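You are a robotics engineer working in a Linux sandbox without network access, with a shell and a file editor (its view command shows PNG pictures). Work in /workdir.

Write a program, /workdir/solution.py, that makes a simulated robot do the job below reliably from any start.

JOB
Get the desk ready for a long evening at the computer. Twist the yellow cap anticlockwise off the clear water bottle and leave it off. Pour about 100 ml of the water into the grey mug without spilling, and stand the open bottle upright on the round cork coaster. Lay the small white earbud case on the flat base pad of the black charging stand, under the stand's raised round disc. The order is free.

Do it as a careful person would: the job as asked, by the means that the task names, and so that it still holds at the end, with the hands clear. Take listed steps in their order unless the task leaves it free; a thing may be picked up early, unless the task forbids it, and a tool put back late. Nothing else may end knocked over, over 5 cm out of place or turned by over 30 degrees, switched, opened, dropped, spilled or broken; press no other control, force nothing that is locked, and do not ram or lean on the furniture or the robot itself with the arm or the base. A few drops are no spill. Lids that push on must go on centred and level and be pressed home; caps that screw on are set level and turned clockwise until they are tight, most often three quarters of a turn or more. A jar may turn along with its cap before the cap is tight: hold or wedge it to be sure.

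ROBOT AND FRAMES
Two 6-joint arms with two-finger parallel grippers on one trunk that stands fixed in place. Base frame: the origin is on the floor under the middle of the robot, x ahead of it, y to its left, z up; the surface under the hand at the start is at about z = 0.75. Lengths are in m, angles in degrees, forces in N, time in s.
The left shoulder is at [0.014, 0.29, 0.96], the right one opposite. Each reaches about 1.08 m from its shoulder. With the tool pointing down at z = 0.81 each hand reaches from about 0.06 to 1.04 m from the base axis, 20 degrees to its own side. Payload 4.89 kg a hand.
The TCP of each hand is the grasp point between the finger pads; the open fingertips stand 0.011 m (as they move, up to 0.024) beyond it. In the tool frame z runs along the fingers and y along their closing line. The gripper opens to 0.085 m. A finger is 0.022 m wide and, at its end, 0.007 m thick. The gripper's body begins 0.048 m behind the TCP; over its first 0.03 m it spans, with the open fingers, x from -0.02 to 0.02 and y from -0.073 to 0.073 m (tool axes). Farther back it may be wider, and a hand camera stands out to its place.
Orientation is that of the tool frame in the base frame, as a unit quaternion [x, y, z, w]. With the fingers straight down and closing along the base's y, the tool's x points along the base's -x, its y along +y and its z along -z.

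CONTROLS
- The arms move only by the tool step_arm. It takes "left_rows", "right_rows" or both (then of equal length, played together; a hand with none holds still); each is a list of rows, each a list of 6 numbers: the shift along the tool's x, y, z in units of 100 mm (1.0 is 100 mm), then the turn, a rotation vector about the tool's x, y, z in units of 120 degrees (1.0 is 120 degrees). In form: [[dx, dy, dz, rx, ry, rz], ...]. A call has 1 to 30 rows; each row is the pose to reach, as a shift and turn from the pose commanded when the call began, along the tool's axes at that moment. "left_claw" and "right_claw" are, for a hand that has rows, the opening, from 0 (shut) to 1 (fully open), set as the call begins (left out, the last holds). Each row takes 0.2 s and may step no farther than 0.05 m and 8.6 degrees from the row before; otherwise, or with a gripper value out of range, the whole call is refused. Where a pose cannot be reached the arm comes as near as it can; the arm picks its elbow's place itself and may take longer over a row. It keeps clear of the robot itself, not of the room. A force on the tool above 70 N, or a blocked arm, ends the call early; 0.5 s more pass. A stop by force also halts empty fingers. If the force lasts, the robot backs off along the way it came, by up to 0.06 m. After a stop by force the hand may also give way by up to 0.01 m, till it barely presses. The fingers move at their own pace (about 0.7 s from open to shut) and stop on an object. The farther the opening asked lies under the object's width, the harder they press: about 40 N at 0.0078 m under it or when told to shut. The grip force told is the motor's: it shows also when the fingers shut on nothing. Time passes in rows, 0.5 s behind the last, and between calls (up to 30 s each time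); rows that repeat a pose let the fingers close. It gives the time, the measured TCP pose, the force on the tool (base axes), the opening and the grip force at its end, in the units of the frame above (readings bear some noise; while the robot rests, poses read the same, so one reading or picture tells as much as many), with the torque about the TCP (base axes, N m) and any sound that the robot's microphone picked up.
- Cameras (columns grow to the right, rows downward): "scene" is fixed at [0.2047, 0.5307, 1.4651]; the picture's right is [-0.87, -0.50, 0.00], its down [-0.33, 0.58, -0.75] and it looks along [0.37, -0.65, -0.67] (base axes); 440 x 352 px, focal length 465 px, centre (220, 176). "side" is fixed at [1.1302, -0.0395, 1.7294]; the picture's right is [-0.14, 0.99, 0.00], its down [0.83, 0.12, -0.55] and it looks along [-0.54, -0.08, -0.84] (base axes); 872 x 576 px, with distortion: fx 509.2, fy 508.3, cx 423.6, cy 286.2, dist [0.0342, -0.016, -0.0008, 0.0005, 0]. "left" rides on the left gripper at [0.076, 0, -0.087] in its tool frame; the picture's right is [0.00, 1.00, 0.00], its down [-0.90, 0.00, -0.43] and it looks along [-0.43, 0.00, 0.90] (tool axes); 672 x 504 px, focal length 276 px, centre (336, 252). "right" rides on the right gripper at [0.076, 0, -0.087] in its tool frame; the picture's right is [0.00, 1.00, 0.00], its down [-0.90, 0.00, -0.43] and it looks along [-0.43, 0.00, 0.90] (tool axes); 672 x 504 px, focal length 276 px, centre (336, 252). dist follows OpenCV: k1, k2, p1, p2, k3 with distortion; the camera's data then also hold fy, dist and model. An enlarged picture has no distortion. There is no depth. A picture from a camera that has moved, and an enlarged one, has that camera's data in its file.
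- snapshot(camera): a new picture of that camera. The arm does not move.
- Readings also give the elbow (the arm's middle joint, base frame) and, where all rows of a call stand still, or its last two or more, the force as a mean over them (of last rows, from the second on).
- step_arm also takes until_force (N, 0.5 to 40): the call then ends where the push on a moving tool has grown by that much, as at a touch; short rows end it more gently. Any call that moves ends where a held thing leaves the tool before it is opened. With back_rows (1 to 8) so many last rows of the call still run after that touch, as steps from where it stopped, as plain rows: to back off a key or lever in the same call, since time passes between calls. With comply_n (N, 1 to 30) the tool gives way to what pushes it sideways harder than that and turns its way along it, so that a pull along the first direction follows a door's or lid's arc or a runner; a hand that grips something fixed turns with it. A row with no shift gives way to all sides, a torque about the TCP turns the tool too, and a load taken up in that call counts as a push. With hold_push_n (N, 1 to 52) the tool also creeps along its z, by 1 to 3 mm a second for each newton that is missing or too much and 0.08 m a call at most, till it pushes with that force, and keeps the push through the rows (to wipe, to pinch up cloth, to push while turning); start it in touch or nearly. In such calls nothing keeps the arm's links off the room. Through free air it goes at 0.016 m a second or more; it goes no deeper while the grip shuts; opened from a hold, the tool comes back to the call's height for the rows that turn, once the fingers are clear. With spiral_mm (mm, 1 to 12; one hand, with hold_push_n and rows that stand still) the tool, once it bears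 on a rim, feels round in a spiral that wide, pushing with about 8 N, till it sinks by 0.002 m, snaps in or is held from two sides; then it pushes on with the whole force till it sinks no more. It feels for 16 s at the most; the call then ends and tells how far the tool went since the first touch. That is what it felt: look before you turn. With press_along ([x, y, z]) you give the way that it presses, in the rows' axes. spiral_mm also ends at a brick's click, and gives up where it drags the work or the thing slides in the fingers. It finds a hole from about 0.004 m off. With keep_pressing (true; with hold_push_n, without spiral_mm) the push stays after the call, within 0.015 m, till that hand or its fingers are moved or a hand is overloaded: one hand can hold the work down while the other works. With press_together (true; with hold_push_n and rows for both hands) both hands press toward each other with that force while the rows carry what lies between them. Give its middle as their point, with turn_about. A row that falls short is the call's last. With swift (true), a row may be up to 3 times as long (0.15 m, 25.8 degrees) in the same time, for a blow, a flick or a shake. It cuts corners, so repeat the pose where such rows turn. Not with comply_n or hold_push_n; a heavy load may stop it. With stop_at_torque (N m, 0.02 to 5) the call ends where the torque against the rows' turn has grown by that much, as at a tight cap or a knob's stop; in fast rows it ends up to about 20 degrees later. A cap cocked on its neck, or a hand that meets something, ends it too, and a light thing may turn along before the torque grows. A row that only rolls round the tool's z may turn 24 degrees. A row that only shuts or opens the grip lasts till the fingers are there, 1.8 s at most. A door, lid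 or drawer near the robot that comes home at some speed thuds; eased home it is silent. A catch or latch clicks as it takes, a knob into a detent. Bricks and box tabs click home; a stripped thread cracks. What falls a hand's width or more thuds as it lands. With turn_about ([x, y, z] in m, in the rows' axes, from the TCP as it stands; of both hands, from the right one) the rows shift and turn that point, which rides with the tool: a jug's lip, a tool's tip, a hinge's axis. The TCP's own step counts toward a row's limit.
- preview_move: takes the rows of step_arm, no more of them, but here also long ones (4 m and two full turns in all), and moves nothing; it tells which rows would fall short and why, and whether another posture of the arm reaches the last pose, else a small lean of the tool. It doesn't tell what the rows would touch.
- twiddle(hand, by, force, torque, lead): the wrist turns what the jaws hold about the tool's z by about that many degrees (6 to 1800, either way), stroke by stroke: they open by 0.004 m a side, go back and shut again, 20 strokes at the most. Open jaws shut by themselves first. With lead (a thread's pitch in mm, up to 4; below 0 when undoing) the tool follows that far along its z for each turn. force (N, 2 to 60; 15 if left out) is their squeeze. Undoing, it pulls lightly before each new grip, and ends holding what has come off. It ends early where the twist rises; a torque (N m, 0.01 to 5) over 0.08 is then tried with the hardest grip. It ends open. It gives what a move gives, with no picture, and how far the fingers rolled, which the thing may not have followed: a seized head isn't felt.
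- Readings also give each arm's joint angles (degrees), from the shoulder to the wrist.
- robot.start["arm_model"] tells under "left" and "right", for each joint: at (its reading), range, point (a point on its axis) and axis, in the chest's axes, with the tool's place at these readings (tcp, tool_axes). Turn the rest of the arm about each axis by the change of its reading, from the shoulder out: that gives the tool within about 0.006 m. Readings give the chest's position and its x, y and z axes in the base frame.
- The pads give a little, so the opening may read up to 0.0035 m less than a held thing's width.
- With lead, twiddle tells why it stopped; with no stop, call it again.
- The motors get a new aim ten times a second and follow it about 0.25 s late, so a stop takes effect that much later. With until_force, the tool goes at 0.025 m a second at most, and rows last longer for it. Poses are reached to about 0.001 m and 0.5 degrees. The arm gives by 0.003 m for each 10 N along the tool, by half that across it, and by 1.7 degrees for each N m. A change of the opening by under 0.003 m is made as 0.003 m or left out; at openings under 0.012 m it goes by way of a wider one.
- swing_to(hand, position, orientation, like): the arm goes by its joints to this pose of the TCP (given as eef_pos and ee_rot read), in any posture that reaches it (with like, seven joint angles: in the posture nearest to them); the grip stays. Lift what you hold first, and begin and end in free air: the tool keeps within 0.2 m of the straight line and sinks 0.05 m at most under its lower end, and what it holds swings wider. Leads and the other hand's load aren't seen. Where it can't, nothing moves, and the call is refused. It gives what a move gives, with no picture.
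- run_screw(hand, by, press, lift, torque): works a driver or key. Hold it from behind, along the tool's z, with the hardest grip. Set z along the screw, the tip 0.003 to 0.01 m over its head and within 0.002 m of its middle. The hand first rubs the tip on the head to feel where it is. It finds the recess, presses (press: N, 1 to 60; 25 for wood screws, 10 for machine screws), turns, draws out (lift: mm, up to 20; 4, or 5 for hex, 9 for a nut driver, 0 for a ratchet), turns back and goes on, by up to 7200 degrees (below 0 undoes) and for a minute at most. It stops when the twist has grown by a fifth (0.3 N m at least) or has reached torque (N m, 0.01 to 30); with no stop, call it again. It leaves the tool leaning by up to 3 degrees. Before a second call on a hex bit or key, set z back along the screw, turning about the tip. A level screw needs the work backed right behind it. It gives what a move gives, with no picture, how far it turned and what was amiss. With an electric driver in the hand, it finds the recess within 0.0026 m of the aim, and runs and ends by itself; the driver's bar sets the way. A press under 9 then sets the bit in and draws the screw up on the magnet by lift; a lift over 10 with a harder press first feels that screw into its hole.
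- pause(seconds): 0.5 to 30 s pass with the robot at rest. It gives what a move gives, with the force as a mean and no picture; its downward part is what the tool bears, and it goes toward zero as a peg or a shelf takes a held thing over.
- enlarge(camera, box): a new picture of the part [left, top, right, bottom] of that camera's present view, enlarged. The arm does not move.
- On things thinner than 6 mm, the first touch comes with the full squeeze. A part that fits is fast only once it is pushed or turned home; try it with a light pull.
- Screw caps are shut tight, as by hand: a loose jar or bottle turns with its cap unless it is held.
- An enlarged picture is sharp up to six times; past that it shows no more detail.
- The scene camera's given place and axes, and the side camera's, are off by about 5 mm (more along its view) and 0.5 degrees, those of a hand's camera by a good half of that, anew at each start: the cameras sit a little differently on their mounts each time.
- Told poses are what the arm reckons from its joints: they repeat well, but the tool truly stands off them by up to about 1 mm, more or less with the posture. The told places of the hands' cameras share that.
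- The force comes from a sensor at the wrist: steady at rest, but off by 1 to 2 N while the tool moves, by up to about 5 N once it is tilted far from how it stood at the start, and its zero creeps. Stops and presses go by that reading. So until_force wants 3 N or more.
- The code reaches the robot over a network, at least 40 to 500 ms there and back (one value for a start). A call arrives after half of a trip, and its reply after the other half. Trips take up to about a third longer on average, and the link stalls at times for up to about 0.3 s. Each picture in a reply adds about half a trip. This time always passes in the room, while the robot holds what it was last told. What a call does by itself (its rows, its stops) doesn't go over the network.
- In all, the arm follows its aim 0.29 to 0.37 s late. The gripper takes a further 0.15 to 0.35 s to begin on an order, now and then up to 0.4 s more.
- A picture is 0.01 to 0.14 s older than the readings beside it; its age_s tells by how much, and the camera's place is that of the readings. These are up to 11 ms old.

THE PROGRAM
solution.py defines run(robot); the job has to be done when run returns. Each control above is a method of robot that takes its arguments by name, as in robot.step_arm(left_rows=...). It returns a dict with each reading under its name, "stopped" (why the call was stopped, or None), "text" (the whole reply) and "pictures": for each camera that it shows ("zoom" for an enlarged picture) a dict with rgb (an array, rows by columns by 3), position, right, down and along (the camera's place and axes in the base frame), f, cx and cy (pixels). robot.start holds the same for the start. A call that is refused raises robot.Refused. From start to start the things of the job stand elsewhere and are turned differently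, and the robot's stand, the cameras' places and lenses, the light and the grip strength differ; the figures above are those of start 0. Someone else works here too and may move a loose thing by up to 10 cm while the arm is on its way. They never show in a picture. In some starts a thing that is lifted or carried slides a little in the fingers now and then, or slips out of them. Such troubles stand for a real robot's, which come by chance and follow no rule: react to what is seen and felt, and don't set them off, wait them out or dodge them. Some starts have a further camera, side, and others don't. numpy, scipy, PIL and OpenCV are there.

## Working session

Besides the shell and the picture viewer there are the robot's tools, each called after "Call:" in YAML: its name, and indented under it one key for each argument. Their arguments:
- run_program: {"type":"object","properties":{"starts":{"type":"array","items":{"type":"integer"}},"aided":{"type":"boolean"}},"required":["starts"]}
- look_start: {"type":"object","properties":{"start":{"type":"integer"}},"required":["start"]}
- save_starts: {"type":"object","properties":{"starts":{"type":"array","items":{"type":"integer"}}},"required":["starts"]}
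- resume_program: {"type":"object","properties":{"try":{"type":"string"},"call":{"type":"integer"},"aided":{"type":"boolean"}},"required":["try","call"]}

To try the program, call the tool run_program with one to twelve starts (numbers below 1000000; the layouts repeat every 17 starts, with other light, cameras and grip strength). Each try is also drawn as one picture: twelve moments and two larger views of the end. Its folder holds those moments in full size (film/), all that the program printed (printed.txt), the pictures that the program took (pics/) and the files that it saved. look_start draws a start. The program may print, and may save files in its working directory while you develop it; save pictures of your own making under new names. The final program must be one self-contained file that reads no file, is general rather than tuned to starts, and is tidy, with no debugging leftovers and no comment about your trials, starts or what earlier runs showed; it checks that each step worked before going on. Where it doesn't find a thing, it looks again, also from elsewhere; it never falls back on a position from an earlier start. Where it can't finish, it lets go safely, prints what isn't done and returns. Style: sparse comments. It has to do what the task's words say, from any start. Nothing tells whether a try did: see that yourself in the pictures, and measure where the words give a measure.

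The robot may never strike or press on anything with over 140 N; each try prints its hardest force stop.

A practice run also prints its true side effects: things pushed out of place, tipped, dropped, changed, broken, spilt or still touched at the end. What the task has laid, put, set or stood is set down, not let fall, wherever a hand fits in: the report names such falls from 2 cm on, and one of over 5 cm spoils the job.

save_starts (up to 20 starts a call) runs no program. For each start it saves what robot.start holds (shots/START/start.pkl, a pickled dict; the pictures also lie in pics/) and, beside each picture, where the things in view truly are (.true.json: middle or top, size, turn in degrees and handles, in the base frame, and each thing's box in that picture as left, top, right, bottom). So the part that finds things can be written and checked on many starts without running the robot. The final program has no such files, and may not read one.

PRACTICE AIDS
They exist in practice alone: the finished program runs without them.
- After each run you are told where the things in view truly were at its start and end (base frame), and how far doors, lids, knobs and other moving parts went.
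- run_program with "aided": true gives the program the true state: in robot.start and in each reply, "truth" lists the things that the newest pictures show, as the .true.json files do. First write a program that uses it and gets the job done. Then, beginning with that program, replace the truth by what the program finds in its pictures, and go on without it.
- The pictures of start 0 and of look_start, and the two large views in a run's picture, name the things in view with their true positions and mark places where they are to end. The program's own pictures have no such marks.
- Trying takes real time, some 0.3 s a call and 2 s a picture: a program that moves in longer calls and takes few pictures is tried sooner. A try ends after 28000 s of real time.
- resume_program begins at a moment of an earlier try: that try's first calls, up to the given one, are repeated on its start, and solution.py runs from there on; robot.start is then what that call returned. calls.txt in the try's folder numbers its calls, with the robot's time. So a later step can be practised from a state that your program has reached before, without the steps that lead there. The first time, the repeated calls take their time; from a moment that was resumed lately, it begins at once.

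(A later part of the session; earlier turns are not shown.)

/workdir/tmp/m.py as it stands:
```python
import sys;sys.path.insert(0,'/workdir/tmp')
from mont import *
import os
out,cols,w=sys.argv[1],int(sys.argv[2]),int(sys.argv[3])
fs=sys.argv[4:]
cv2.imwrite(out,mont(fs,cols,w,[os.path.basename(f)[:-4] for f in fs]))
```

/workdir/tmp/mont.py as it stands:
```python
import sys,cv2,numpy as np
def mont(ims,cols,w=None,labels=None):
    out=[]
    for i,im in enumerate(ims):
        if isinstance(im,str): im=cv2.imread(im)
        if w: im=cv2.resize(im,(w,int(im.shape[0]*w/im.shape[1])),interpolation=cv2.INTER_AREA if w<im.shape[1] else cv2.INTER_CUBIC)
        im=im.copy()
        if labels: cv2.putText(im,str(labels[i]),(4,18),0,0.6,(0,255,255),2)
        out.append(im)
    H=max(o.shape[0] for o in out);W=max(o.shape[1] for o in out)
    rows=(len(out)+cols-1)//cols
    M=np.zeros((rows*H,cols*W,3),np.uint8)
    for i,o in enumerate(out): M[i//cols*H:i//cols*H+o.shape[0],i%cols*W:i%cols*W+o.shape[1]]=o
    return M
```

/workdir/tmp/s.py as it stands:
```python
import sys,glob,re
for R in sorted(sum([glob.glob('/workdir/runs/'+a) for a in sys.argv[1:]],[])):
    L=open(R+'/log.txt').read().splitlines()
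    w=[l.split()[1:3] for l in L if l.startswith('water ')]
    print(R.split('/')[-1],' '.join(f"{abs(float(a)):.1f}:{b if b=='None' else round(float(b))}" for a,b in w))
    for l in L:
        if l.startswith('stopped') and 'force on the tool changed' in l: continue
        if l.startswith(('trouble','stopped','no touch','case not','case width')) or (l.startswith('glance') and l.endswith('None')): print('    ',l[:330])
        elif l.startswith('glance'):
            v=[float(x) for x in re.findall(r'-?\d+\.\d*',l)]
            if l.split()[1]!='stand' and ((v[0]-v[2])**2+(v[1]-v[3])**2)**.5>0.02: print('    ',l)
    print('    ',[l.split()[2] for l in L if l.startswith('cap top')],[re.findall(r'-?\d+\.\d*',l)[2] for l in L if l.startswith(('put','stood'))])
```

Call:
run_program:
  starts: [58,59,60,61,62,63,64,65,66,67]

```text
start 58: the program ran to its end; ended at 266 s after 134 calls; force stops 0; side effects: none; picture: runs/013_start58/film.png
truly, at the start (base frame, m): water bottle middle [0.487, 0.171, 0.856], turned 1.0 degrees; mug middle [0.509, 0.033, 0.797], turned 116.0 degrees; coaster top [0.593, 0.262, 0.756], turned -87.0 degrees; earbud case middle [0.525, -0.1, 0.758], turned -11.0 degrees; charging stand base pad top [0.947, -0.024, 0.767], turned -79.0 degrees; lid middle [0.487, 0.171, 0.96], turned 1.0 degrees; earbud case lid middle [0.525, -0.1, 0.771], turned to -0.0 degrees (shut 0.0, open 105.0); desk lamp middle [0.646, 0.542, 0.955], turned 85.0 degrees; pen middle [0.683, -0.1, 0.755], turned -88.0 degrees; long watch strap middle [0.727, -0.1, 0.752], turned to 0.8 degrees (shut -20.0, open 75.0); coaster middle [0.593, 0.262, 0.753], turned -87.0 degrees
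truly, at the end (base frame, m): water bottle middle [0.593, 0.26, 0.862], turned -21.0 degrees; mug middle [0.509, 0.033, 0.797], turned 116.0 degrees; coaster top [0.593, 0.262, 0.756], turned -87.0 degrees; earbud case middle [0.949, -0.025, 0.775], turned -78.0 degrees; charging stand base pad top [0.947, -0.024, 0.767], turned -79.0 degrees
truly, parts that move: earbud case lid turns from 0 (shut) to 105 (open) degrees: -0 at the start, -0 to -0 on the way, -0 at the end; long watch strap turns from -20 (shut) to 75 (open) degrees: 0.8 at the start, 0.8 to 0.8 on the way, 0.8 at the end; alt key slides from 0 (shut) to 4 (open) mm: -0 at the start, -0 to -0 on the way, -0 at the end; space bar slides from 0 (shut) to 4 (open) mm: -0 at the start, -0 to -0 on the way, -0 at the end; monitor turns from -4 (shut) to 20 (open) degrees: -0 at the start, -0 to -0 on the way, -0 at the end; system key slides from 0 (shut) to 4 (open) mm: -0 at the start, -0 to -0 on the way, -0 at the end; letter c key slides from 0 (shut) to 4 (open) mm: -0 at the start, -0 to -0 on the way, -0 at the end; letter x key slides from 0 (shut) to 4 (open) mm: -0 at the start, -0 to -0 on the way, -0 at the end
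The mug holds about 107 ml.

start 59: the program ran to its end; ended at 265 s after 133 calls; force stops 0; side effects: none; picture: runs/013_start59/film.png
truly, at the start (base frame, m): water bottle middle [0.522, -0.025, 0.856], turned 143.0 degrees; mug middle [0.547, -0.197, 0.797], turned -173.0 degrees; coaster top [0.554, 0.263, 0.756], turned 167.0 degrees; earbud case middle [0.67, -0.385, 0.758], turned 3.0 degrees; charging stand base pad top [0.997, -0.024, 0.767], turned -79.0 degrees; lid middle [0.522, -0.025, 0.96], turned 143.0 degrees; earbud case lid middle [0.67, -0.385, 0.771], turned to -0.0 degrees (shut 0.0, open 105.0); red usb stick middle [0.765, -0.326, 0.754], turned 45.0 degrees; paint brush middle [0.767, -0.465, 0.758], turned -99.0 degrees; coaster middle [0.554, 0.263, 0.753], turned 167.0 degrees; second alt key middle [0.851, -0.338, 0.776], slid to -0.0 (shut 0.0, open 0.004); function key middle [0.85, -0.362, 0.776], slid to -0.0 (shut 0.0, open 0.004); menu key middle [0.849, -0.386, 0.776], slid to -0.0 (shut 0.0, open 0.004); second control key middle [0.848, -0.409, 0.776], slid to -0.0 (shut 0.0, open 0.004); space bar middle [0.854, -0.267, 0.776], slid to -0.0 (shut 0.0, open 0.004); full-stop key middle [0.87, -0.341, 0.776], slid to -0.0 (shut 0.0, open 0.004)
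truly, at the end (base frame, m): water bottle middle [0.554, 0.262, 0.862], turned 168.0 degrees; mug middle [0.547, -0.197, 0.797], turned -173.0 degrees; coaster top [0.554, 0.263, 0.756], turned 168.0 degrees; earbud case middle [0.998, -0.028, 0.775], turned 101.0 degrees; charging stand base pad top [0.997, -0.024, 0.767], turned -79.0 degrees; computer plug middle [0.873, 0.609, 1.36], turned -11.0 degrees
truly, parts that move: earbud case lid turns from 0 (shut) to 105 (open) degrees: -0 at the start, -0 to -0 on the way, -0 at the end; second alt key slides from 0 (shut) to 4 (open) mm: -0 at the start, -0 to -0 on the way, -0 at the end; function key slides from 0 (shut) to 4 (open) mm: -0 at the start, -0 to -0 on the way, -0 at the end; menu key slides from 0 (shut) to 4 (open) mm: -0 at the start, -0 to -0 on the way, -0 at the end; second control key slides from 0 (shut) to 4 (open) mm: -0 at the start, -0 to -0 on the way, -0 at the end; space bar slides from 0 (shut) to 4 (open) mm: -0 at the start, -0 to -0 on the way, -0 at the end; full-stop key slides from 0 (shut) to 4 (open) mm: -0 at the start, -0 to -0 on the way, -0 at the end; slash key slides from 0 (shut) to 4 (open) mm: -0 at the start, -0 to -0 on the way, -0 at the end
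The mug holds about 98 ml.

start 60: the program ran to its end; ended at 273 s after 142 calls; force stops 0; side effects: none; picture: runs/013_start60/film.png
truly, at the start (base frame, m): water bottle middle [0.584, -0.065, 0.856], turned 50.0 degrees; mug middle [0.533, -0.165, 0.797], turned -177.0 degrees; coaster top [0.508, 0.133, 0.756], turned 52.0 degrees; earbud case middle [0.535, -0.285, 0.758], turned 151.0 degrees; charging stand base pad top [0.947, -0.074, 0.767], turned -79.0 degrees; lid middle [0.584, -0.065, 0.96], turned 50.0 degrees; coaster middle [0.508, 0.133, 0.753], turned 52.0 degrees; blue phone middle [0.722, 0.105, 0.754], turned 11.0 degrees; earbud case lid middle [0.535, -0.285, 0.771], turned to -0.0 degrees (shut 0.0, open 105.0); buckle watch strap middle [0.723, -0.032, 0.752], turned to 0.9 degrees (shut -20.0, open 75.0); yellow pencil middle [0.742, 0.398, 0.828], turned -86.0 degrees; blue pencil middle [0.729, 0.399, 0.819], turned -86.0 degrees; smart watch middle [0.725, -0.085, 0.755], turned 2.0 degrees; pen pot middle [0.728, 0.385, 0.799], turned -90.0 degrees
truly, at the end (base frame, m): water bottle middle [0.51, 0.133, 0.862], turned 95.0 degrees; mug middle [0.533, -0.165, 0.797], turned -176.0 degrees; coaster top [0.508, 0.133, 0.756], turned 52.0 degrees; earbud case middle [0.951, -0.074, 0.775], turned 101.0 degrees; charging stand base pad top [0.947, -0.074, 0.767], turned -79.0 degrees
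truly, parts that move: earbud case lid turns from 0 (shut) to 105 (open) degrees: -0 at the start, -0 to -0 on the way, -0 at the end; buckle watch strap turns from -20 (shut) to 75 (open) degrees: 0.9 at the start, 0.9 to 0.9 on the way, 0.9 at the end; system key slides from 0 (shut) to 4 (open) mm: -0 at the start, -0 to -0 on the way, -0 at the end; alt key slides from 0 (shut) to 4 (open) mm: -0 at the start, -0 to -0 on the way, -0 at the end; control key slides from 0 (shut) to 4 (open) mm: -0 at the start, -0 to -0 on the way, -0 at the end; shift key slides from 0 (shut) to 4 (open) mm: -0 at the start, -0 to -0 on the way, -0 at the end; letter z key slides from 0 (shut) to 4 (open) mm: -0 at the start, -0 to -0 on the way, -0 at the end; letter x key slides from 0 (shut) to 4 (open) mm: -0 at the start, -0 to -0 on the way, -0 at the end
The mug holds about 100 ml.

start 61: the program ran to its end; ended at 324 s after 142 calls; force stops 0; side effects: none; picture: runs/013_start61/film.png
truly, at the start (base frame, m): water bottle middle [0.62, 0.202, 0.856], turned -35.0 degrees; mug middle [0.59, -0.459, 0.797], turned -10.0 degrees; coaster top [0.536, 0.055, 0.756], turned -99.0 degrees; earbud case middle [0.582, -0.249, 0.758], turned -97.0 degrees; charging stand base pad top [0.997, -0.074, 0.767], turned -79.0 degrees; lid middle [0.62, 0.202, 0.96], turned -35.0 degrees; desk lamp middle [0.696, 0.492, 0.955], turned 85.0 degrees; yellow pencil middle [0.792, 0.398, 0.828], turned -86.0 degrees; blue pencil middle [0.779, 0.398, 0.819], turned -86.0 degrees; pen pot middle [0.778, 0.385, 0.799], turned -90.0 degrees; earbud case lid middle [0.582, -0.249, 0.771], turned to -0.0 degrees (shut 0.0, open 105.0); desk lamp plug middle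 [0.785, 0.576, 0.9], turned -11.0 degrees
truly, at the end (base frame, m): water bottle middle [0.536, 0.054, 0.862], turned -54.0 degrees; mug middle [0.59, -0.459, 0.797], turned -10.0 degrees; coaster top [0.536, 0.055, 0.756], turned -99.0 degrees; earbud case middle [1.0, -0.074, 0.775], turned -79.0 degrees; charging stand base pad top [0.997, -0.074, 0.767], turned -79.0 degrees
truly, parts that move: earbud case lid turns from 0 (shut) to 105 (open) degrees: -0 at the start, -0 to -0 on the way, -0 at the end; system key slides from 0 (shut) to 4 (open) mm: -0 at the start, -0 to -0 on the way, -0 at the end; alt key slides from 0 (shut) to 4 (open) mm: -0 at the start, -0 to -0 on the way, -0 at the end; control key slides from 0 (shut) to 4 (open) mm: -0 at the start, -0 to -0 on the way, -0 at the end; letter z key slides from 0 (shut) to 4 (open) mm: -0 at the start, -0 to -0 on the way, -0 at the end; shift key slides from 0 (shut) to 4 (open) mm: -0 at the start, -0 to -0 on the way, -0 at the end; letter x key slides from 0 (shut) to 4 (open) mm: -0 at the start, -0 to -0 on the way, -0 at the end; letter c key slides from 0 (shut) to 4 (open) mm: -0 at the start, -0 to -0 on the way, -0 at the end
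The mug holds about 102 ml.

start 62: the program ran to its end; ended at 328 s after 154 calls; force stops 0; side effects: none; picture: runs/013_start62/film.png
truly, at the start (base frame, m): water bottle middle [0.535, -0.03, 0.856], turned 30.0 degrees; mug middle [0.48, -0.313, 0.797], turned 85.0 degrees; coaster top [0.493, 0.411, 0.756], turned -133.0 degrees; earbud case middle [0.717, -0.188, 0.758], turned -53.0 degrees; charging stand base pad top [0.947, 0.026, 0.767], turned -79.0 degrees; lid middle [0.535, -0.03, 0.96], turned 30.0 degrees; red usb stick middle [0.715, -0.276, 0.754], turned 45.0 degrees; earbud case lid middle [0.717, -0.188, 0.771], turned to -0.0 degrees (shut 0.0, open 105.0); paint brush middle [0.717, -0.415, 0.758], turned -99.0 degrees; menu key middle [0.799, -0.336, 0.776], slid to -0.0 (shut 0.0, open 0.004); function key middle [0.8, -0.312, 0.776], slid to -0.0 (shut 0.0, open 0.004); second control key middle [0.798, -0.359, 0.776], slid to -0.0 (shut 0.0, open 0.004); second alt key middle [0.801, -0.288, 0.776], slid to -0.0 (shut 0.0, open 0.004); second shift key middle [0.817, -0.346, 0.776], slid to -0.0 (shut 0.0, open 0.004); slash key middle [0.819, -0.31, 0.776], slid to -0.0 (shut 0.0, open 0.004); full-stop key middle [0.82, -0.291, 0.776], slid to -0.0 (shut 0.0, open 0.004)
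truly, at the end (base frame, m): water bottle middle [0.494, 0.411, 0.862], turned 102.0 degrees; mug middle [0.48, -0.313, 0.797], turned 85.0 degrees; coaster top [0.493, 0.41, 0.756], turned -133.0 degrees; earbud case middle [0.95, 0.025, 0.775], turned -79.0 degrees; charging stand base pad top [0.947, 0.026, 0.767], turned -79.0 degrees
truly, parts that move: earbud case lid turns from 0 (shut) to 105 (open) degrees: -0 at the start, -0 to -0 on the way, -0 at the end; menu key slides from 0 (shut) to 4 (open) mm: -0 at the start, -0 to -0 on the way, -0 at the end; function key slides from 0 (shut) to 4 (open) mm: -0 at the start, -0 to -0 on the way, -0 at the end; second control key slides from 0 (shut) to 4 (open) mm: -0 at the start, -0 to -0 on the way, -0 at the end; second alt key slides from 0 (shut) to 4 (open) mm: -0 at the start, -0 to -0 on the way, -0 at the end; second shift key slides from 0 (shut) to 4 (open) mm: -0 at the start, -0 to -0 on the way, -0 at the end; slash key slides from 0 (shut) to 4 (open) mm: -0 at the start, -0 to -0 on the way, -0 at the end; full-stop key slides from 0 (shut) to 4 (open) mm: -0 at the start, -0 to -0 on the way, -0 at the end
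The mug holds about 106 ml.

start 63: the program ran to its end; ended at 305 s after 141 calls; force stops 0; side effects: none; picture: runs/013_start63/film.png
truly, at the start (base frame, m): water bottle middle [0.576, 0.076, 0.856], turned -8.0 degrees; mug middle [0.683, -0.239, 0.797], turned -3.0 degrees; coaster top [0.573, 0.302, 0.756], turned -73.0 degrees; earbud case middle [0.645, -0.034, 0.758], turned -177.0 degrees; charging stand base pad top [0.997, -0.024, 0.767], turned -79.0 degrees; lid middle [0.576, 0.076, 0.96], turned -8.0 degrees; earbud case lid middle [0.645, -0.034, 0.771], turned to -0.0 degrees (shut 0.0, open 105.0); coaster middle [0.573, 0.302, 0.753], turned -73.0 degrees; desk lamp middle [0.696, 0.542, 0.955], turned 85.0 degrees; pen middle [0.733, -0.1, 0.755], turned -88.0 degrees; yellow pencil middle [0.792, 0.448, 0.828], turned -86.0 degrees; blue pencil middle [0.779, 0.448, 0.819], turned -86.0 degrees; long watch strap middle [0.777, -0.1, 0.752], turned to 0.8 degrees (shut -20.0, open 75.0)
truly, at the end (base frame, m): water bottle middle [0.575, 0.301, 0.862], turned 11.0 degrees; mug middle [0.683, -0.239, 0.797], turned -3.0 degrees; coaster top [0.573, 0.302, 0.756], turned -73.0 degrees; earbud case middle [1.002, -0.025, 0.775], turned 101.0 degrees; charging stand base pad top [0.997, -0.024, 0.767], turned -79.0 degrees; computer plug middle [0.873, 0.609, 1.36], turned -11.0 degrees
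truly, parts that move: earbud case lid turns from 0 (shut) to 105 (open) degrees: -0 at the start, -0 to -0 on the way, -0 at the end; long watch strap turns from -20 (shut) to 75 (open) degrees: 0.8 at the start, 0.8 to 0.8 on the way, 0.8 at the end; alt key slides from 0 (shut) to 4 (open) mm: -0 at the start, -0 to -0 on the way, -0 at the end; space bar slides from 0 (shut) to 4 (open) mm: -0 at the start, -0 to -0 on the way, -0 at the end; system key slides from 0 (shut) to 4 (open) mm: -0 at the start, -0 to -0 on the way, -0 at the end; letter c key slides from 0 (shut) to 4 (open) mm: -0 at the start, -0 to -0 on the way, -0 at the end; letter x key slides from 0 (shut) to 4 (open) mm: -0 at the start, -0 to -0 on the way, -0 at the end; letter v key slides from 0 (shut) to 4 (open) mm: -0 at the start, -0 to -0 on the way, -0 at the end
The mug holds about 96 ml.

start 64: the program ran to its end; ended at 262 s after 129 calls; force stops 0; side effects: none; picture: runs/013_start64/film.png
truly, at the start (base frame, m): water bottle middle [0.626, -0.119, 0.856], turned 143.0 degrees; mug middle [0.604, -0.362, 0.797], turned 32.0 degrees; coaster top [0.581, 0.339, 0.756], turned 69.0 degrees; earbud case middle [0.568, -0.253, 0.758], turned 151.0 degrees; charging stand base pad top [0.997, -0.024, 0.767], turned -79.0 degrees; lid middle [0.626, -0.119, 0.96], turned 143.0 degrees; earbud case lid middle [0.568, -0.253, 0.771], turned to -0.0 degrees (shut 0.0, open 105.0); red usb stick middle [0.765, -0.326, 0.754], turned 45.0 degrees; paint brush middle [0.767, -0.465, 0.758], turned -99.0 degrees; function key middle [0.85, -0.362, 0.776], slid to -0.0 (shut 0.0, open 0.004); menu key middle [0.849, -0.385, 0.776], slid to -0.0 (shut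 0.0, open 0.004); second alt key middle [0.851, -0.338, 0.776], slid to -0.0 (shut 0.0, open 0.004); second control key middle [0.848, -0.409, 0.776], slid to -0.0 (shut 0.0, open 0.004); slash key middle [0.869, -0.36, 0.776], slid to -0.0 (shut 0.0, open 0.004); space bar middle [0.854, -0.267, 0.776], slid to -0.0 (shut 0.0, open 0.004); second shift key middle [0.867, -0.396, 0.776], slid to -0.0 (shut 0.0, open 0.004)
truly, at the end (base frame, m): water bottle middle [0.583, 0.34, 0.862], turned 179.0 degrees; mug middle [0.568, -0.436, 0.797], turned 33.0 degrees; coaster top [0.581, 0.339, 0.756], turned 69.0 degrees; earbud case middle [0.997, -0.02, 0.775], turned 101.0 degrees; charging stand base pad top [0.997, -0.024, 0.767], turned -79.0 degrees
truly, parts that move: earbud case lid turns from 0 (shut) to 105 (open) degrees: -0 at the start, -0 to 0.1 on the way, 0.1 at the end; function key slides from 0 (shut) to 4 (open) mm: -0 at the start, -0 to -0 on the way, -0 at the end; menu key slides from 0 (shut) to 4 (open) mm: -0 at the start, -0 to -0 on the way, -0 at the end; second alt key slides from 0 (shut) to 4 (open) mm: -0 at the start, -0 to -0 on the way, -0 at the end; second control key slides from 0 (shut) to 4 (open) mm: -0 at the start, -0 to -0 on the way, -0 at the end; slash key slides from 0 (shut) to 4 (open) mm: -0 at the start, -0 to -0 on the way, -0 at the end; space bar slides from 0 (shut) to 4 (open) mm: -0 at the start, -0 to -0 on the way, -0 at the end; second shift key slides from 0 (shut) to 4 (open) mm: -0 at the start, -0 to -0 on the way, -0 at the end
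The mug holds about 105 ml.

start 65: the program ran to its end; ended at 262 s after 130 calls; force stops 0; side effects: none; picture: runs/013_start65/film.png
truly, at the start (base frame, m): water bottle middle [0.61, 0.027, 0.856], turned -115.0 degrees; mug middle [0.453, -0.263, 0.797], turned 98.0 degrees; coaster top [0.485, 0.192, 0.756], turned 154.0 degrees; earbud case middle [0.614, -0.415, 0.758], turned 166.0 degrees; charging stand base pad top [0.947, -0.074, 0.767], turned -79.0 degrees; lid middle [0.61, 0.027, 0.96], turned -115.0 degrees; earbud case lid middle [0.614, -0.415, 0.771], turned to -0.0 degrees (shut 0.0, open 105.0); red usb stick middle [0.715, -0.376, 0.754], turned 45.0 degrees; second alt key middle [0.801, -0.388, 0.776], slid to -0.0 (shut 0.0, open 0.004); function key middle [0.8, -0.412, 0.776], slid to -0.0 (shut 0.0, open 0.004); menu key middle [0.799, -0.436, 0.776], slid to -0.0 (shut 0.0, open 0.004); second control key middle [0.798, -0.459, 0.776], slid to -0.0 (shut 0.0, open 0.004); paint brush middle [0.717, -0.515, 0.758], turned -99.0 degrees; space bar middle [0.804, -0.317, 0.776], slid to -0.0 (shut 0.0, open 0.004); full-stop key middle [0.82, -0.391, 0.776], slid to -0.0 (shut 0.0, open 0.004); slash key middle [0.819, -0.41, 0.776], slid to -0.0 (shut 0.0, open 0.004)
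truly, at the end (base frame, m): water bottle middle [0.486, 0.19, 0.862], turned -136.0 degrees; mug middle [0.453, -0.263, 0.797], turned 98.0 degrees; coaster top [0.486, 0.192, 0.756], turned 154.0 degrees; earbud case middle [0.951, -0.075, 0.775], turned 101.0 degrees; charging stand base pad top [0.947, -0.074, 0.767], turned -79.0 degrees; computer plug middle [0.823, 0.559, 1.36], turned -11.0 degrees; air conditioner plug middle [0.916, 0.542, 1.36], turned -11.0 degrees
truly, parts that move: earbud case lid turns from 0 (shut) to 105 (open) degrees: -0 at the start, -0 to 0.1 on the way, 0.1 at the end; second alt key slides from 0 (shut) to 4 (open) mm: -0 at the start, -0 to -0 on the way, -0 at the end; function key slides from 0 (shut) to 4 (open) mm: -0 at the start, -0 to -0 on the way, -0 at the end; menu key slides from 0 (shut) to 4 (open) mm: -0 at the start, -0 to -0 on the way, -0 at the end; second control key slides from 0 (shut) to 4 (open) mm: -0 at the start, -0 to -0 on the way, -0 at the end; space bar slides from 0 (shut) to 4 (open) mm: -0 at the start, -0 to -0 on the way, -0 at the end; full-stop key slides from 0 (shut) to 4 (open) mm: -0 at the start, -0 to -0 on the way, -0 at the end; slash key slides from 0 (shut) to 4 (open) mm: -0 at the start, -0 to -0 on the way, -0 at the end
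The mug holds about 101 ml.

start 66: the program ran to its end; ended at 457 s after 227 calls; force stops 0; side effects: none; picture: runs/013_start66/film.png
truly, at the start (base frame, m): water bottle middle [0.576, -0.026, 0.856], turned 153.0 degrees; mug middle [0.522, -0.152, 0.797], turned 92.0 degrees; coaster top [0.642, 0.304, 0.756], turned 161.0 degrees; earbud case middle [0.65, -0.443, 0.758], turned -90.0 degrees; charging stand base pad top [0.997, -0.074, 0.767], turned -79.0 degrees; lid middle [0.576, -0.026, 0.96], turned 153.0 degrees; earbud case lid middle [0.65, -0.443, 0.771], turned to -0.0 degrees (shut 0.0, open 105.0); red usb stick middle [0.765, -0.376, 0.754], turned 45.0 degrees; space bar middle [0.854, -0.317, 0.776], slid to -0.0 (shut 0.0, open 0.004); second alt key middle [0.851, -0.388, 0.776], slid to -0.0 (shut 0.0, open 0.004); function key middle [0.85, -0.412, 0.776], slid to -0.0 (shut 0.0, open 0.004); letter m key middle [0.871, -0.353, 0.776], slid to -0.0 (shut 0.0, open 0.004); letter n key middle [0.872, -0.334, 0.776], slid to -0.0 (shut 0.0, open 0.004); menu key middle [0.849, -0.436, 0.776], slid to -0.0 (shut 0.0, open 0.004); comma key middle [0.87, -0.372, 0.776], slid to -0.0 (shut 0.0, open 0.004); letter b key middle [0.873, -0.315, 0.776], slid to -0.0 (shut 0.0, open 0.004)
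truly, at the end (base frame, m): water bottle middle [0.642, 0.301, 0.862], turned -165.0 degrees; mug middle [0.522, -0.152, 0.797], turned 92.0 degrees; coaster top [0.642, 0.304, 0.756], turned 161.0 degrees; earbud case middle [0.622, -0.462, 0.772], turned -67.0 degrees; charging stand base pad top [0.997, -0.074, 0.767], turned -79.0 degrees
truly, parts that move: earbud case lid turns from 0 (shut) to 105 (open) degrees: -0 at the start, -0 to -0 on the way, -0 at the end; space bar slides from 0 (shut) to 4 (open) mm: -0 at the start, -0 to -0 on the way, -0 at the end; second alt key slides from 0 (shut) to 4 (open) mm: -0 at the start, -0 to -0 on the way, -0 at the end; function key slides from 0 (shut) to 4 (open) mm: -0 at the start, -0 to -0 on the way, -0 at the end; letter m key slides from 0 (shut) to 4 (open) mm: -0 at the start, -0 to -0 on the way, -0 at the end; letter n key slides from 0 (shut) to 4 (open) mm: -0 at the start, -0 to -0 on the way, -0 at the end; menu key slides from 0 (shut) to 4 (open) mm: -0 at the start, -0 to -0 on the way, -0 at the end; comma key slides from 0 (shut) to 4 (open) mm: -0 at the start, -0 to -0 on the way, -0 at the end
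Not done: laying the earbud case on the stand; the case was not found
The mug holds about 93 ml.

start 67: the program ran to its end; ended at 376 s after 162 calls; force stops 0; side effects: none; picture: runs/013_start67/film.png
truly, at the start (base frame, m): water bottle middle [0.618, -0.068, 0.856], turned -165.0 degrees; mug middle [0.577, -0.279, 0.797], turned 87.0 degrees; coaster top [0.543, 0.131, 0.756], turned -131.0 degrees; earbud case middle [0.85, -0.123, 0.758], turned 40.0 degrees; charging stand base pad top [0.997, -0.074, 0.767], turned -79.0 degrees; lid middle [0.618, -0.068, 0.96], turned -165.0 degrees; red usb stick middle [0.765, -0.376, 0.754], turned 45.0 degrees; coaster middle [0.543, 0.131, 0.753], turned -131.0 degrees
truly, at the end (base frame, m): water bottle middle [0.547, 0.129, 0.862], turned -155.0 degrees; mug middle [0.577, -0.279, 0.797], turned 87.0 degrees; coaster top [0.543, 0.131, 0.756], turned -131.0 degrees; earbud case middle [0.998, -0.074, 0.775], turned 101.0 degrees; charging stand base pad top [0.997, -0.074, 0.767], turned -79.0 degrees
truly, parts that move: system key slides from 0 (shut) to 4 (open) mm: -0 at the start, -0 to -0 on the way, -0 at the end; alt key slides from 0 (shut) to 4 (open) mm: -0 at the start, -0 to -0 on the way, -0 at the end; control key slides from 0 (shut) to 4 (open) mm: -0 at the start, -0 to -0 on the way, -0 at the end; letter z key slides from 0 (shut) to 4 (open) mm: -0 at the start, -0 to -0 on the way, -0 at the end; shift key slides from 0 (shut) to 4 (open) mm: -0 at the start, -0 to -0 on the way, -0 at the end; letter x key slides from 0 (shut) to 4 (open) mm: -0 at the start, -0 to -0 on the way, -0 at the end; long watch strap turns from -20 (shut) to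 75 (open) degrees: 0.8 at the start, 0.8 to 0.8 on the way, 0.8 at the end; letter c key slides from 0 (shut) to 4 (open) mm: -0 at the start, -0 to -0 on the way, -0 at the end
The mug holds about 107 ml.
```

```bash
cd /workdir; python3 tmp/s.py '013_*' | grep -v 'come off' | cut -c1-260 | awk '!s[$0]++' | head -60; grep -h 'case held' runs/013_*/log.txt | tr '\n' ' '; grep -A4 'slanted' runs/013_start66/log.txt | cut -c1-250
```

```text
013_start58 0.1:4 45.2:4 74.5:4 77.7:5 81.3:60 82.8:91 83.3:111 0.0:107
     glance stand [ 0.9484 -0.0254] None
     ['1.0', '0.0'] ['-0.0027', '-0.0007', '-0.0003']
013_start59 0.3:2 44.8:2 70.2:2 75.2:2 78.2:2 80.0:31 82.5:68 83.5:96 0.2:98
     ['0.7896533', '0.0'] ['0.0001', '0.0009', '-0.0008']
013_start60 0.0:4 45.0:3 70.3:4 74.9:4 78.1:3 79.8:3 82.0:4 83.5:4 85.0:35 87.0:74 88.1:105 0.2:100
     ['0.8455376', '0.0'] ['-0.002', '0.0001', '-0.0005']
013_start61 0.5:0 44.7:0 70.2:0 75.1:0 78.1:0 80.1:0 81.7:22 84.4:76 85.5:100 0.1:102
     glance bottle [0.5363 0.0549] None
     glance bottle (np.float64(0.5363339704691276), np.float64(0.054902131275606614)) None
     ['1.0', '0.0'] ['0.0023', '0.0005', '0.0004']
013_start62 0.2:1 44.7:0 70.3:0 75.4:0 77.9:0 79.8:21 82.9:67 83.7:89 84.2:103 0.4:106
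     ['0.7865702', '0.0'] ['-0.0023', '0.0006', '0.0004', '0.0001']
013_start63 0.0:0 44.7:0 70.5:0 75.0:0 78.2:0 79.9:0 82.1:0 83.6:18 86.0:57 87.5:96 0.4:96
     ['1.0', '0.0'] ['0.0004', '0.0001', '0.0009']
013_start64 0.3:105 0.3:105
     ['0.8704592', '0.0'] ['0.0002', '0.0008', '-0.0003', '-0.0002']
013_start65 0.1:5 45.1:5 74.7:5 79.4:14 82.9:66 83.8:88 84.3:102 0.3:101
     ['1.0', '0.0'] ['-0.0001', '-0.0001', '0.0009']
013_start66 0.3:5 44.6:5 75.0:5 79.7:5 83.0:6 85.8:62 87.1:98 0.4:93
     stopped right stopped in row 6 (right hand): the held thing left the tool; the commanded pose is now the measured one [  0.6888  -0.385    0.8348   1.6886  50.     180.    ] [  0.907   -0.0937   0.8045  11.2888  50.     180.    ] [0.4 0.2 0.3] 0.0204
     trouble the right hand stopped: stopped in row 6 (right hand): the held thing left the tool; the commanded pose is now the measured one
     glance case [ 0.66 -0.36] None
     glance case [ 0.878 -0.21 ] None
     glance case [ 0.858 -0.44 ] None
     glance case [ 0.618 -0.468] None
     glance case [ 0.88 -0.21] None
     glance case [ 0.855 -0.442] None
     glance case [0.634 0.346] None
     trouble the case was not found
     glance case [ 0.86  -0.442] None
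     glance case [ 0.88  -0.212] None
     glance case [ 0.976 -0.604] None
     glance case [ 0.856 -0.442] None
     glance case [ 0.992 -0.608] None
     ['0.8756081', '0.0'] ['0.0005', '0.0106', '0.0006']
013_start67 0.2:7 44.7:2 70.6:6 77.9:4 81.7:30 83.9:66 84.7:88 85.4:108 0.2:107
     case not there
     glance case [ 0.66  -0.081] None
     ['0.91398036', '0.0'] ['-0.0003', '0.0058', '0.0029', '0.0024']
case held 0.058 case held 0.0581 case held 0.058 case held 0.058 case held 0.058 case held 0.058 case held 0.0579 case held 0.0581 case held 0.0581 case held 0.0581 case held 0.058 case held 0.044 case held 0.0581 slanted grasp 0.0184 [  0.6451  -0.4443   0.7755  -0.2315  50.     180.    ]
case held 0.058
stopped right stopped in row 6 (right hand): the held thing left the tool; the commanded pose is now the measured one [  0.6888  -0.385    0.8348   1.6886  50.     180.    ] [  0.907   -0.0937   0.8045  11.2888  50.     180.    ] [0.4 0.2 0.3] 0.0204
trouble the right hand stopped: stopped in row 6 (right hand): the held thing left the tool; the commanded pose is now the measured one
stopped right stopped in row 10 (right hand): the force on the tool changed by as much as was asked; the commanded pose now lies on the row's line, as far along as the tool got [  0.6603  -0.3601   0.7761   5.7106  50.     180.    ] [  0.66    -0.36 
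```

```bash
cd /workdir; grep -E '^(glance mug|water|pour plan|survey)' runs/013_start64/log.txt | cut -c1-260; cd tmp; python3 t6.py 2 013_start64 013_start67 013_start60 013_start58 013_start59; cp a.png b.png; cd ../runs/013_start66/pics; ls *.png | sed -n '30,52p' | tr '\n' ' '
```

```text
survey 0.472 {'bottle': array([ 0.618, -0.118,  0.   ]), 'mug': array([ 0.588, -0.37 ,  0.   ]), 'coaster': array([0.579, 0.34 , 0.   ]), 'case': array([  0.568,  -0.252, -30.   ])}
glance mug [ 0.588 -0.37 ] [ 0.5885 -0.3701  0.    ]
glance mug [ 0.5885 -0.3701] [ 0.5885 -0.3704  0.    ]
pour plan (np.float64(-0.11285486002764308), (array([ 0.5885, -0.3704,  0.    ]), -62, -1, 0.035), array([   0.6416,   -0.3422,    1.0141, -152.    ,   90.    ,  180.    ]))
glance mug [ 0.5885 -0.3704] [ 0.587  -0.3718  0.    ]
water 0.2921 105.1587 0.0
glance mug [ 0.5885 -0.3704] [ 0.587  -0.3718  0.    ]
water 0.2921 105.1587 0.0
glance mug [ 0.5885 -0.3704] [ 0.5885 -0.3706  0.    ]
102_zoom.png 106_left.png 108_zoom.png 114_left.png 120_zoom.png 122_zoom.png 124_zoom.png 126_zoom.png 128_zoom.png 132_zoom.png 134_zoom.png 137_right.png 151_zoom.png 153_zoom.png 155_zoom.png 156_right.png 158_zoom.png 161_right.png 163_right.png 165_right.png 167_right.png 169_right.png 172_zoom.png 
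```

View /workdir/tmp/b.png

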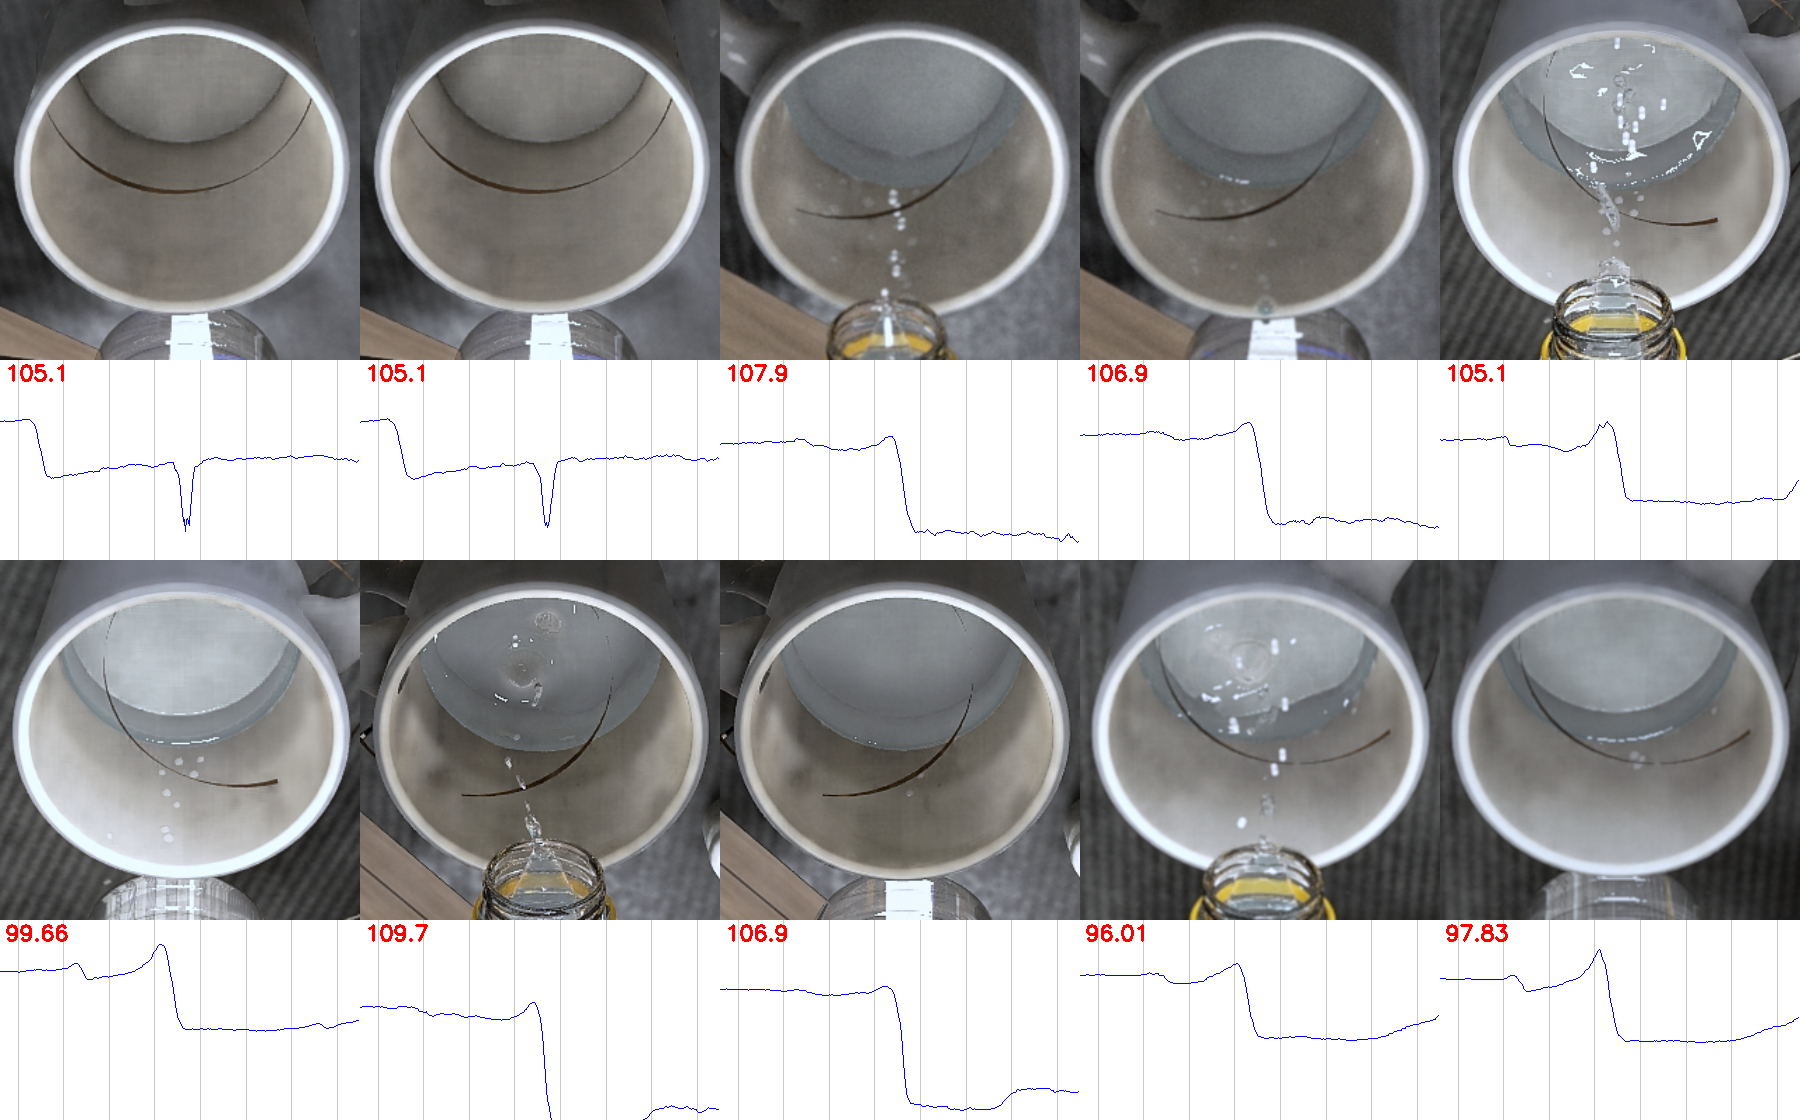

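```bash
cd /workdir; grep -A14 -m1 '^on pad' runs/013_start64/log.txt | grep -v 'changed by' | cut -c1-200; cd runs/013_start64; ls film; ls pics/*.png | tail -16 | tr '\n' ' ' | sed 's/pics.//g'; python3 /workdir/tmp/m.py /workdir/tmp/a.png 4 400 $(ls film/* | sed -n '8,11p') $(ls pics/*_right.png | tail -3) $(ls ../013_start66/pics/*.png | sed -n '41,45p')
```

```text
on pad None [ 0.9967 -0.02   10.5933]
glance case [ 0.568 -0.252] [  0.5671  -0.251  -28.2203]
slanted grasp -0.015 [  0.5657  -0.2536   0.7755  61.7797  50.     180.    ]
upright grasp 0.0196 [  0.5671  -0.251    0.7755  61.7797  90.     180.    ] 0.074
case held 0.0581
put case [ 0.0004 -0.0003 -0.0003] [-0.2  0.1  0.2] 0.0581
glance case [ 0.54 -0.18] [  0.538   -0.1794 -63.3556]
slanted grasp 0.02 [  0.5353  -0.1807   0.7755  26.6444  50.     180.    ]
case held 0.0581
put case [-0.      0.0005 -0.0002] [ 0.2 -0.7 -1. ] 0.0581
glance stand [ 0.9967 -0.02  ] [ 0.9976 -0.0206 11.4339]
00_0s.png
01_19s.png
02_35s.png
03_52s.png
04_63s.png
05_107s.png
06_122s.png
07_154s.png
08_172s.png
09_207s.png
10_231s.png
11_262s.png
097_zoom.png 099_zoom.png 102_zoom.png 104_zoom.png 106_zoom.png 109_zoom.png 112_zoom.png 115_right.png 125_zoom.png 129_zoom.png 131_zoom.png 134_right.png 138_right.png 149_zoom.png 151_zoom.png 153_zoom.png 
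```

View /workdir/tmp/a.png

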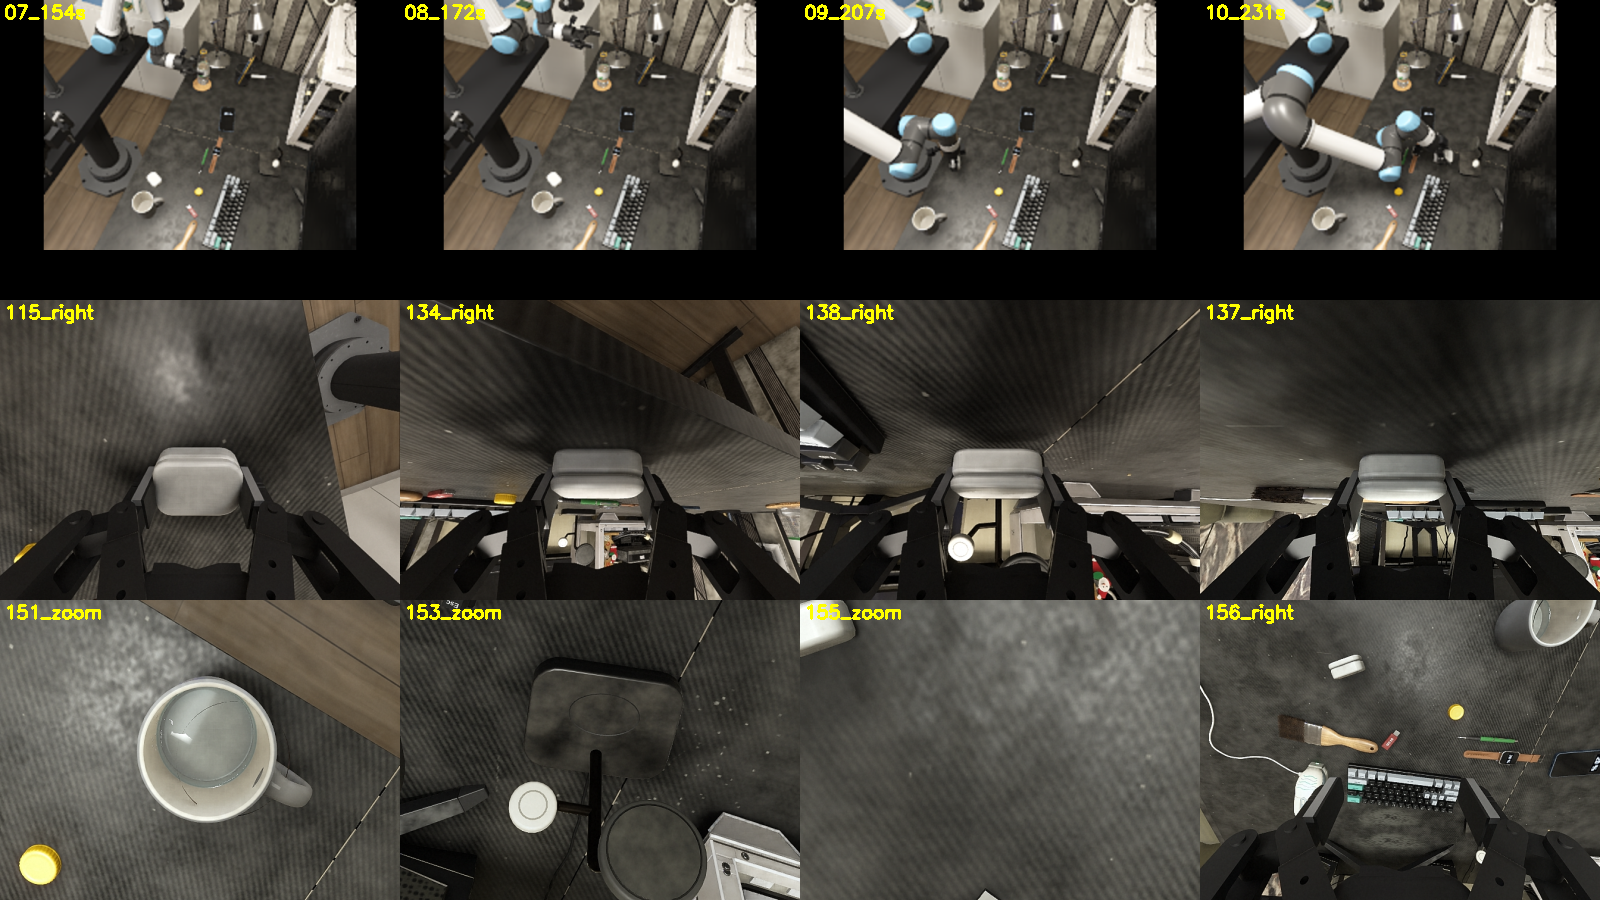

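```bash
cd /workdir; grep -A30 -m1 '^on pad' runs/013_start67/log.txt | grep -v 'changed by' | cut -c1-150 | head -16; cd runs; python3 /workdir/tmp/m.py /workdir/tmp/a.png 4 400 $(for s in 66 67; do ls 013_start$s/pics/*_left.png | sed -n '3,6p'; done) 013_start66/pics/158_zoom.png 013_start66/pics/100_zoom.png  013_start66/pics/098_zoom.png 013_start66/pics/096_zoom.png 2>&1 | tail -1; ls 013_start66/pics/*.png | sed -n '20,30p;52,58p' | sed 's/.*pics.//' | tr '\n' ' '
```

```text
on pad None [ 0.9993 -0.074  11.3388]
glance case [ 0.85  -0.122] [ 0.8502 -0.1238 39.8598]
slanted grasp -0.0152 [  0.8483  -0.1214   0.7755 -50.1402  50.     180.    ]
upright grasp 0.01 [  0.8502  -0.1238   0.7755  39.8598  90.     180.    ] 0.06
case held 0.044
put case [-0.0001 -0.0002  0.0029] [-0.4  0.6  1.8] 0.044
glance case [ 0.66 -0.08] [  0.66    -0.081  -60.1498]
slanted grasp 0.02 [  0.6574  -0.0825   0.7755  29.8502  50.     180.    ]
case not there
glance case [ 0.66  -0.081] None
glance case (np.float64(0.6210119120224825), np.float64(-0.02101610490391781)) [  0.6213  -0.022  -63.0028]
slanted grasp 0.0199 [  0.6186  -0.0233   0.7755  26.9972  50.     180.    ]
case held 0.0581
put case [-0.0001  0.0002  0.0024] [-0.6  1.   2.8] 0.0581
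glance stand [ 0.9993 -0.074 ] [ 0.9994 -0.0739 11.3703]
on pad [ 1.0008 -0.073   0.78  ] [ 0.9994 -0.0739 11.3703]
AttributeError: 'NoneType' object has no attribute 'shape'
068_zoom.png 070_zoom.png 075_left.png 078_zoom.png 082_zoom.png 086_zoom.png 089_zoom.png 093_zoom.png 096_zoom.png 100_zoom.png 102_zoom.png 172_zoom.png 174_zoom.png 176_zoom.png 179_right.png 181_right.png 183_right.png 185_right.png 
```

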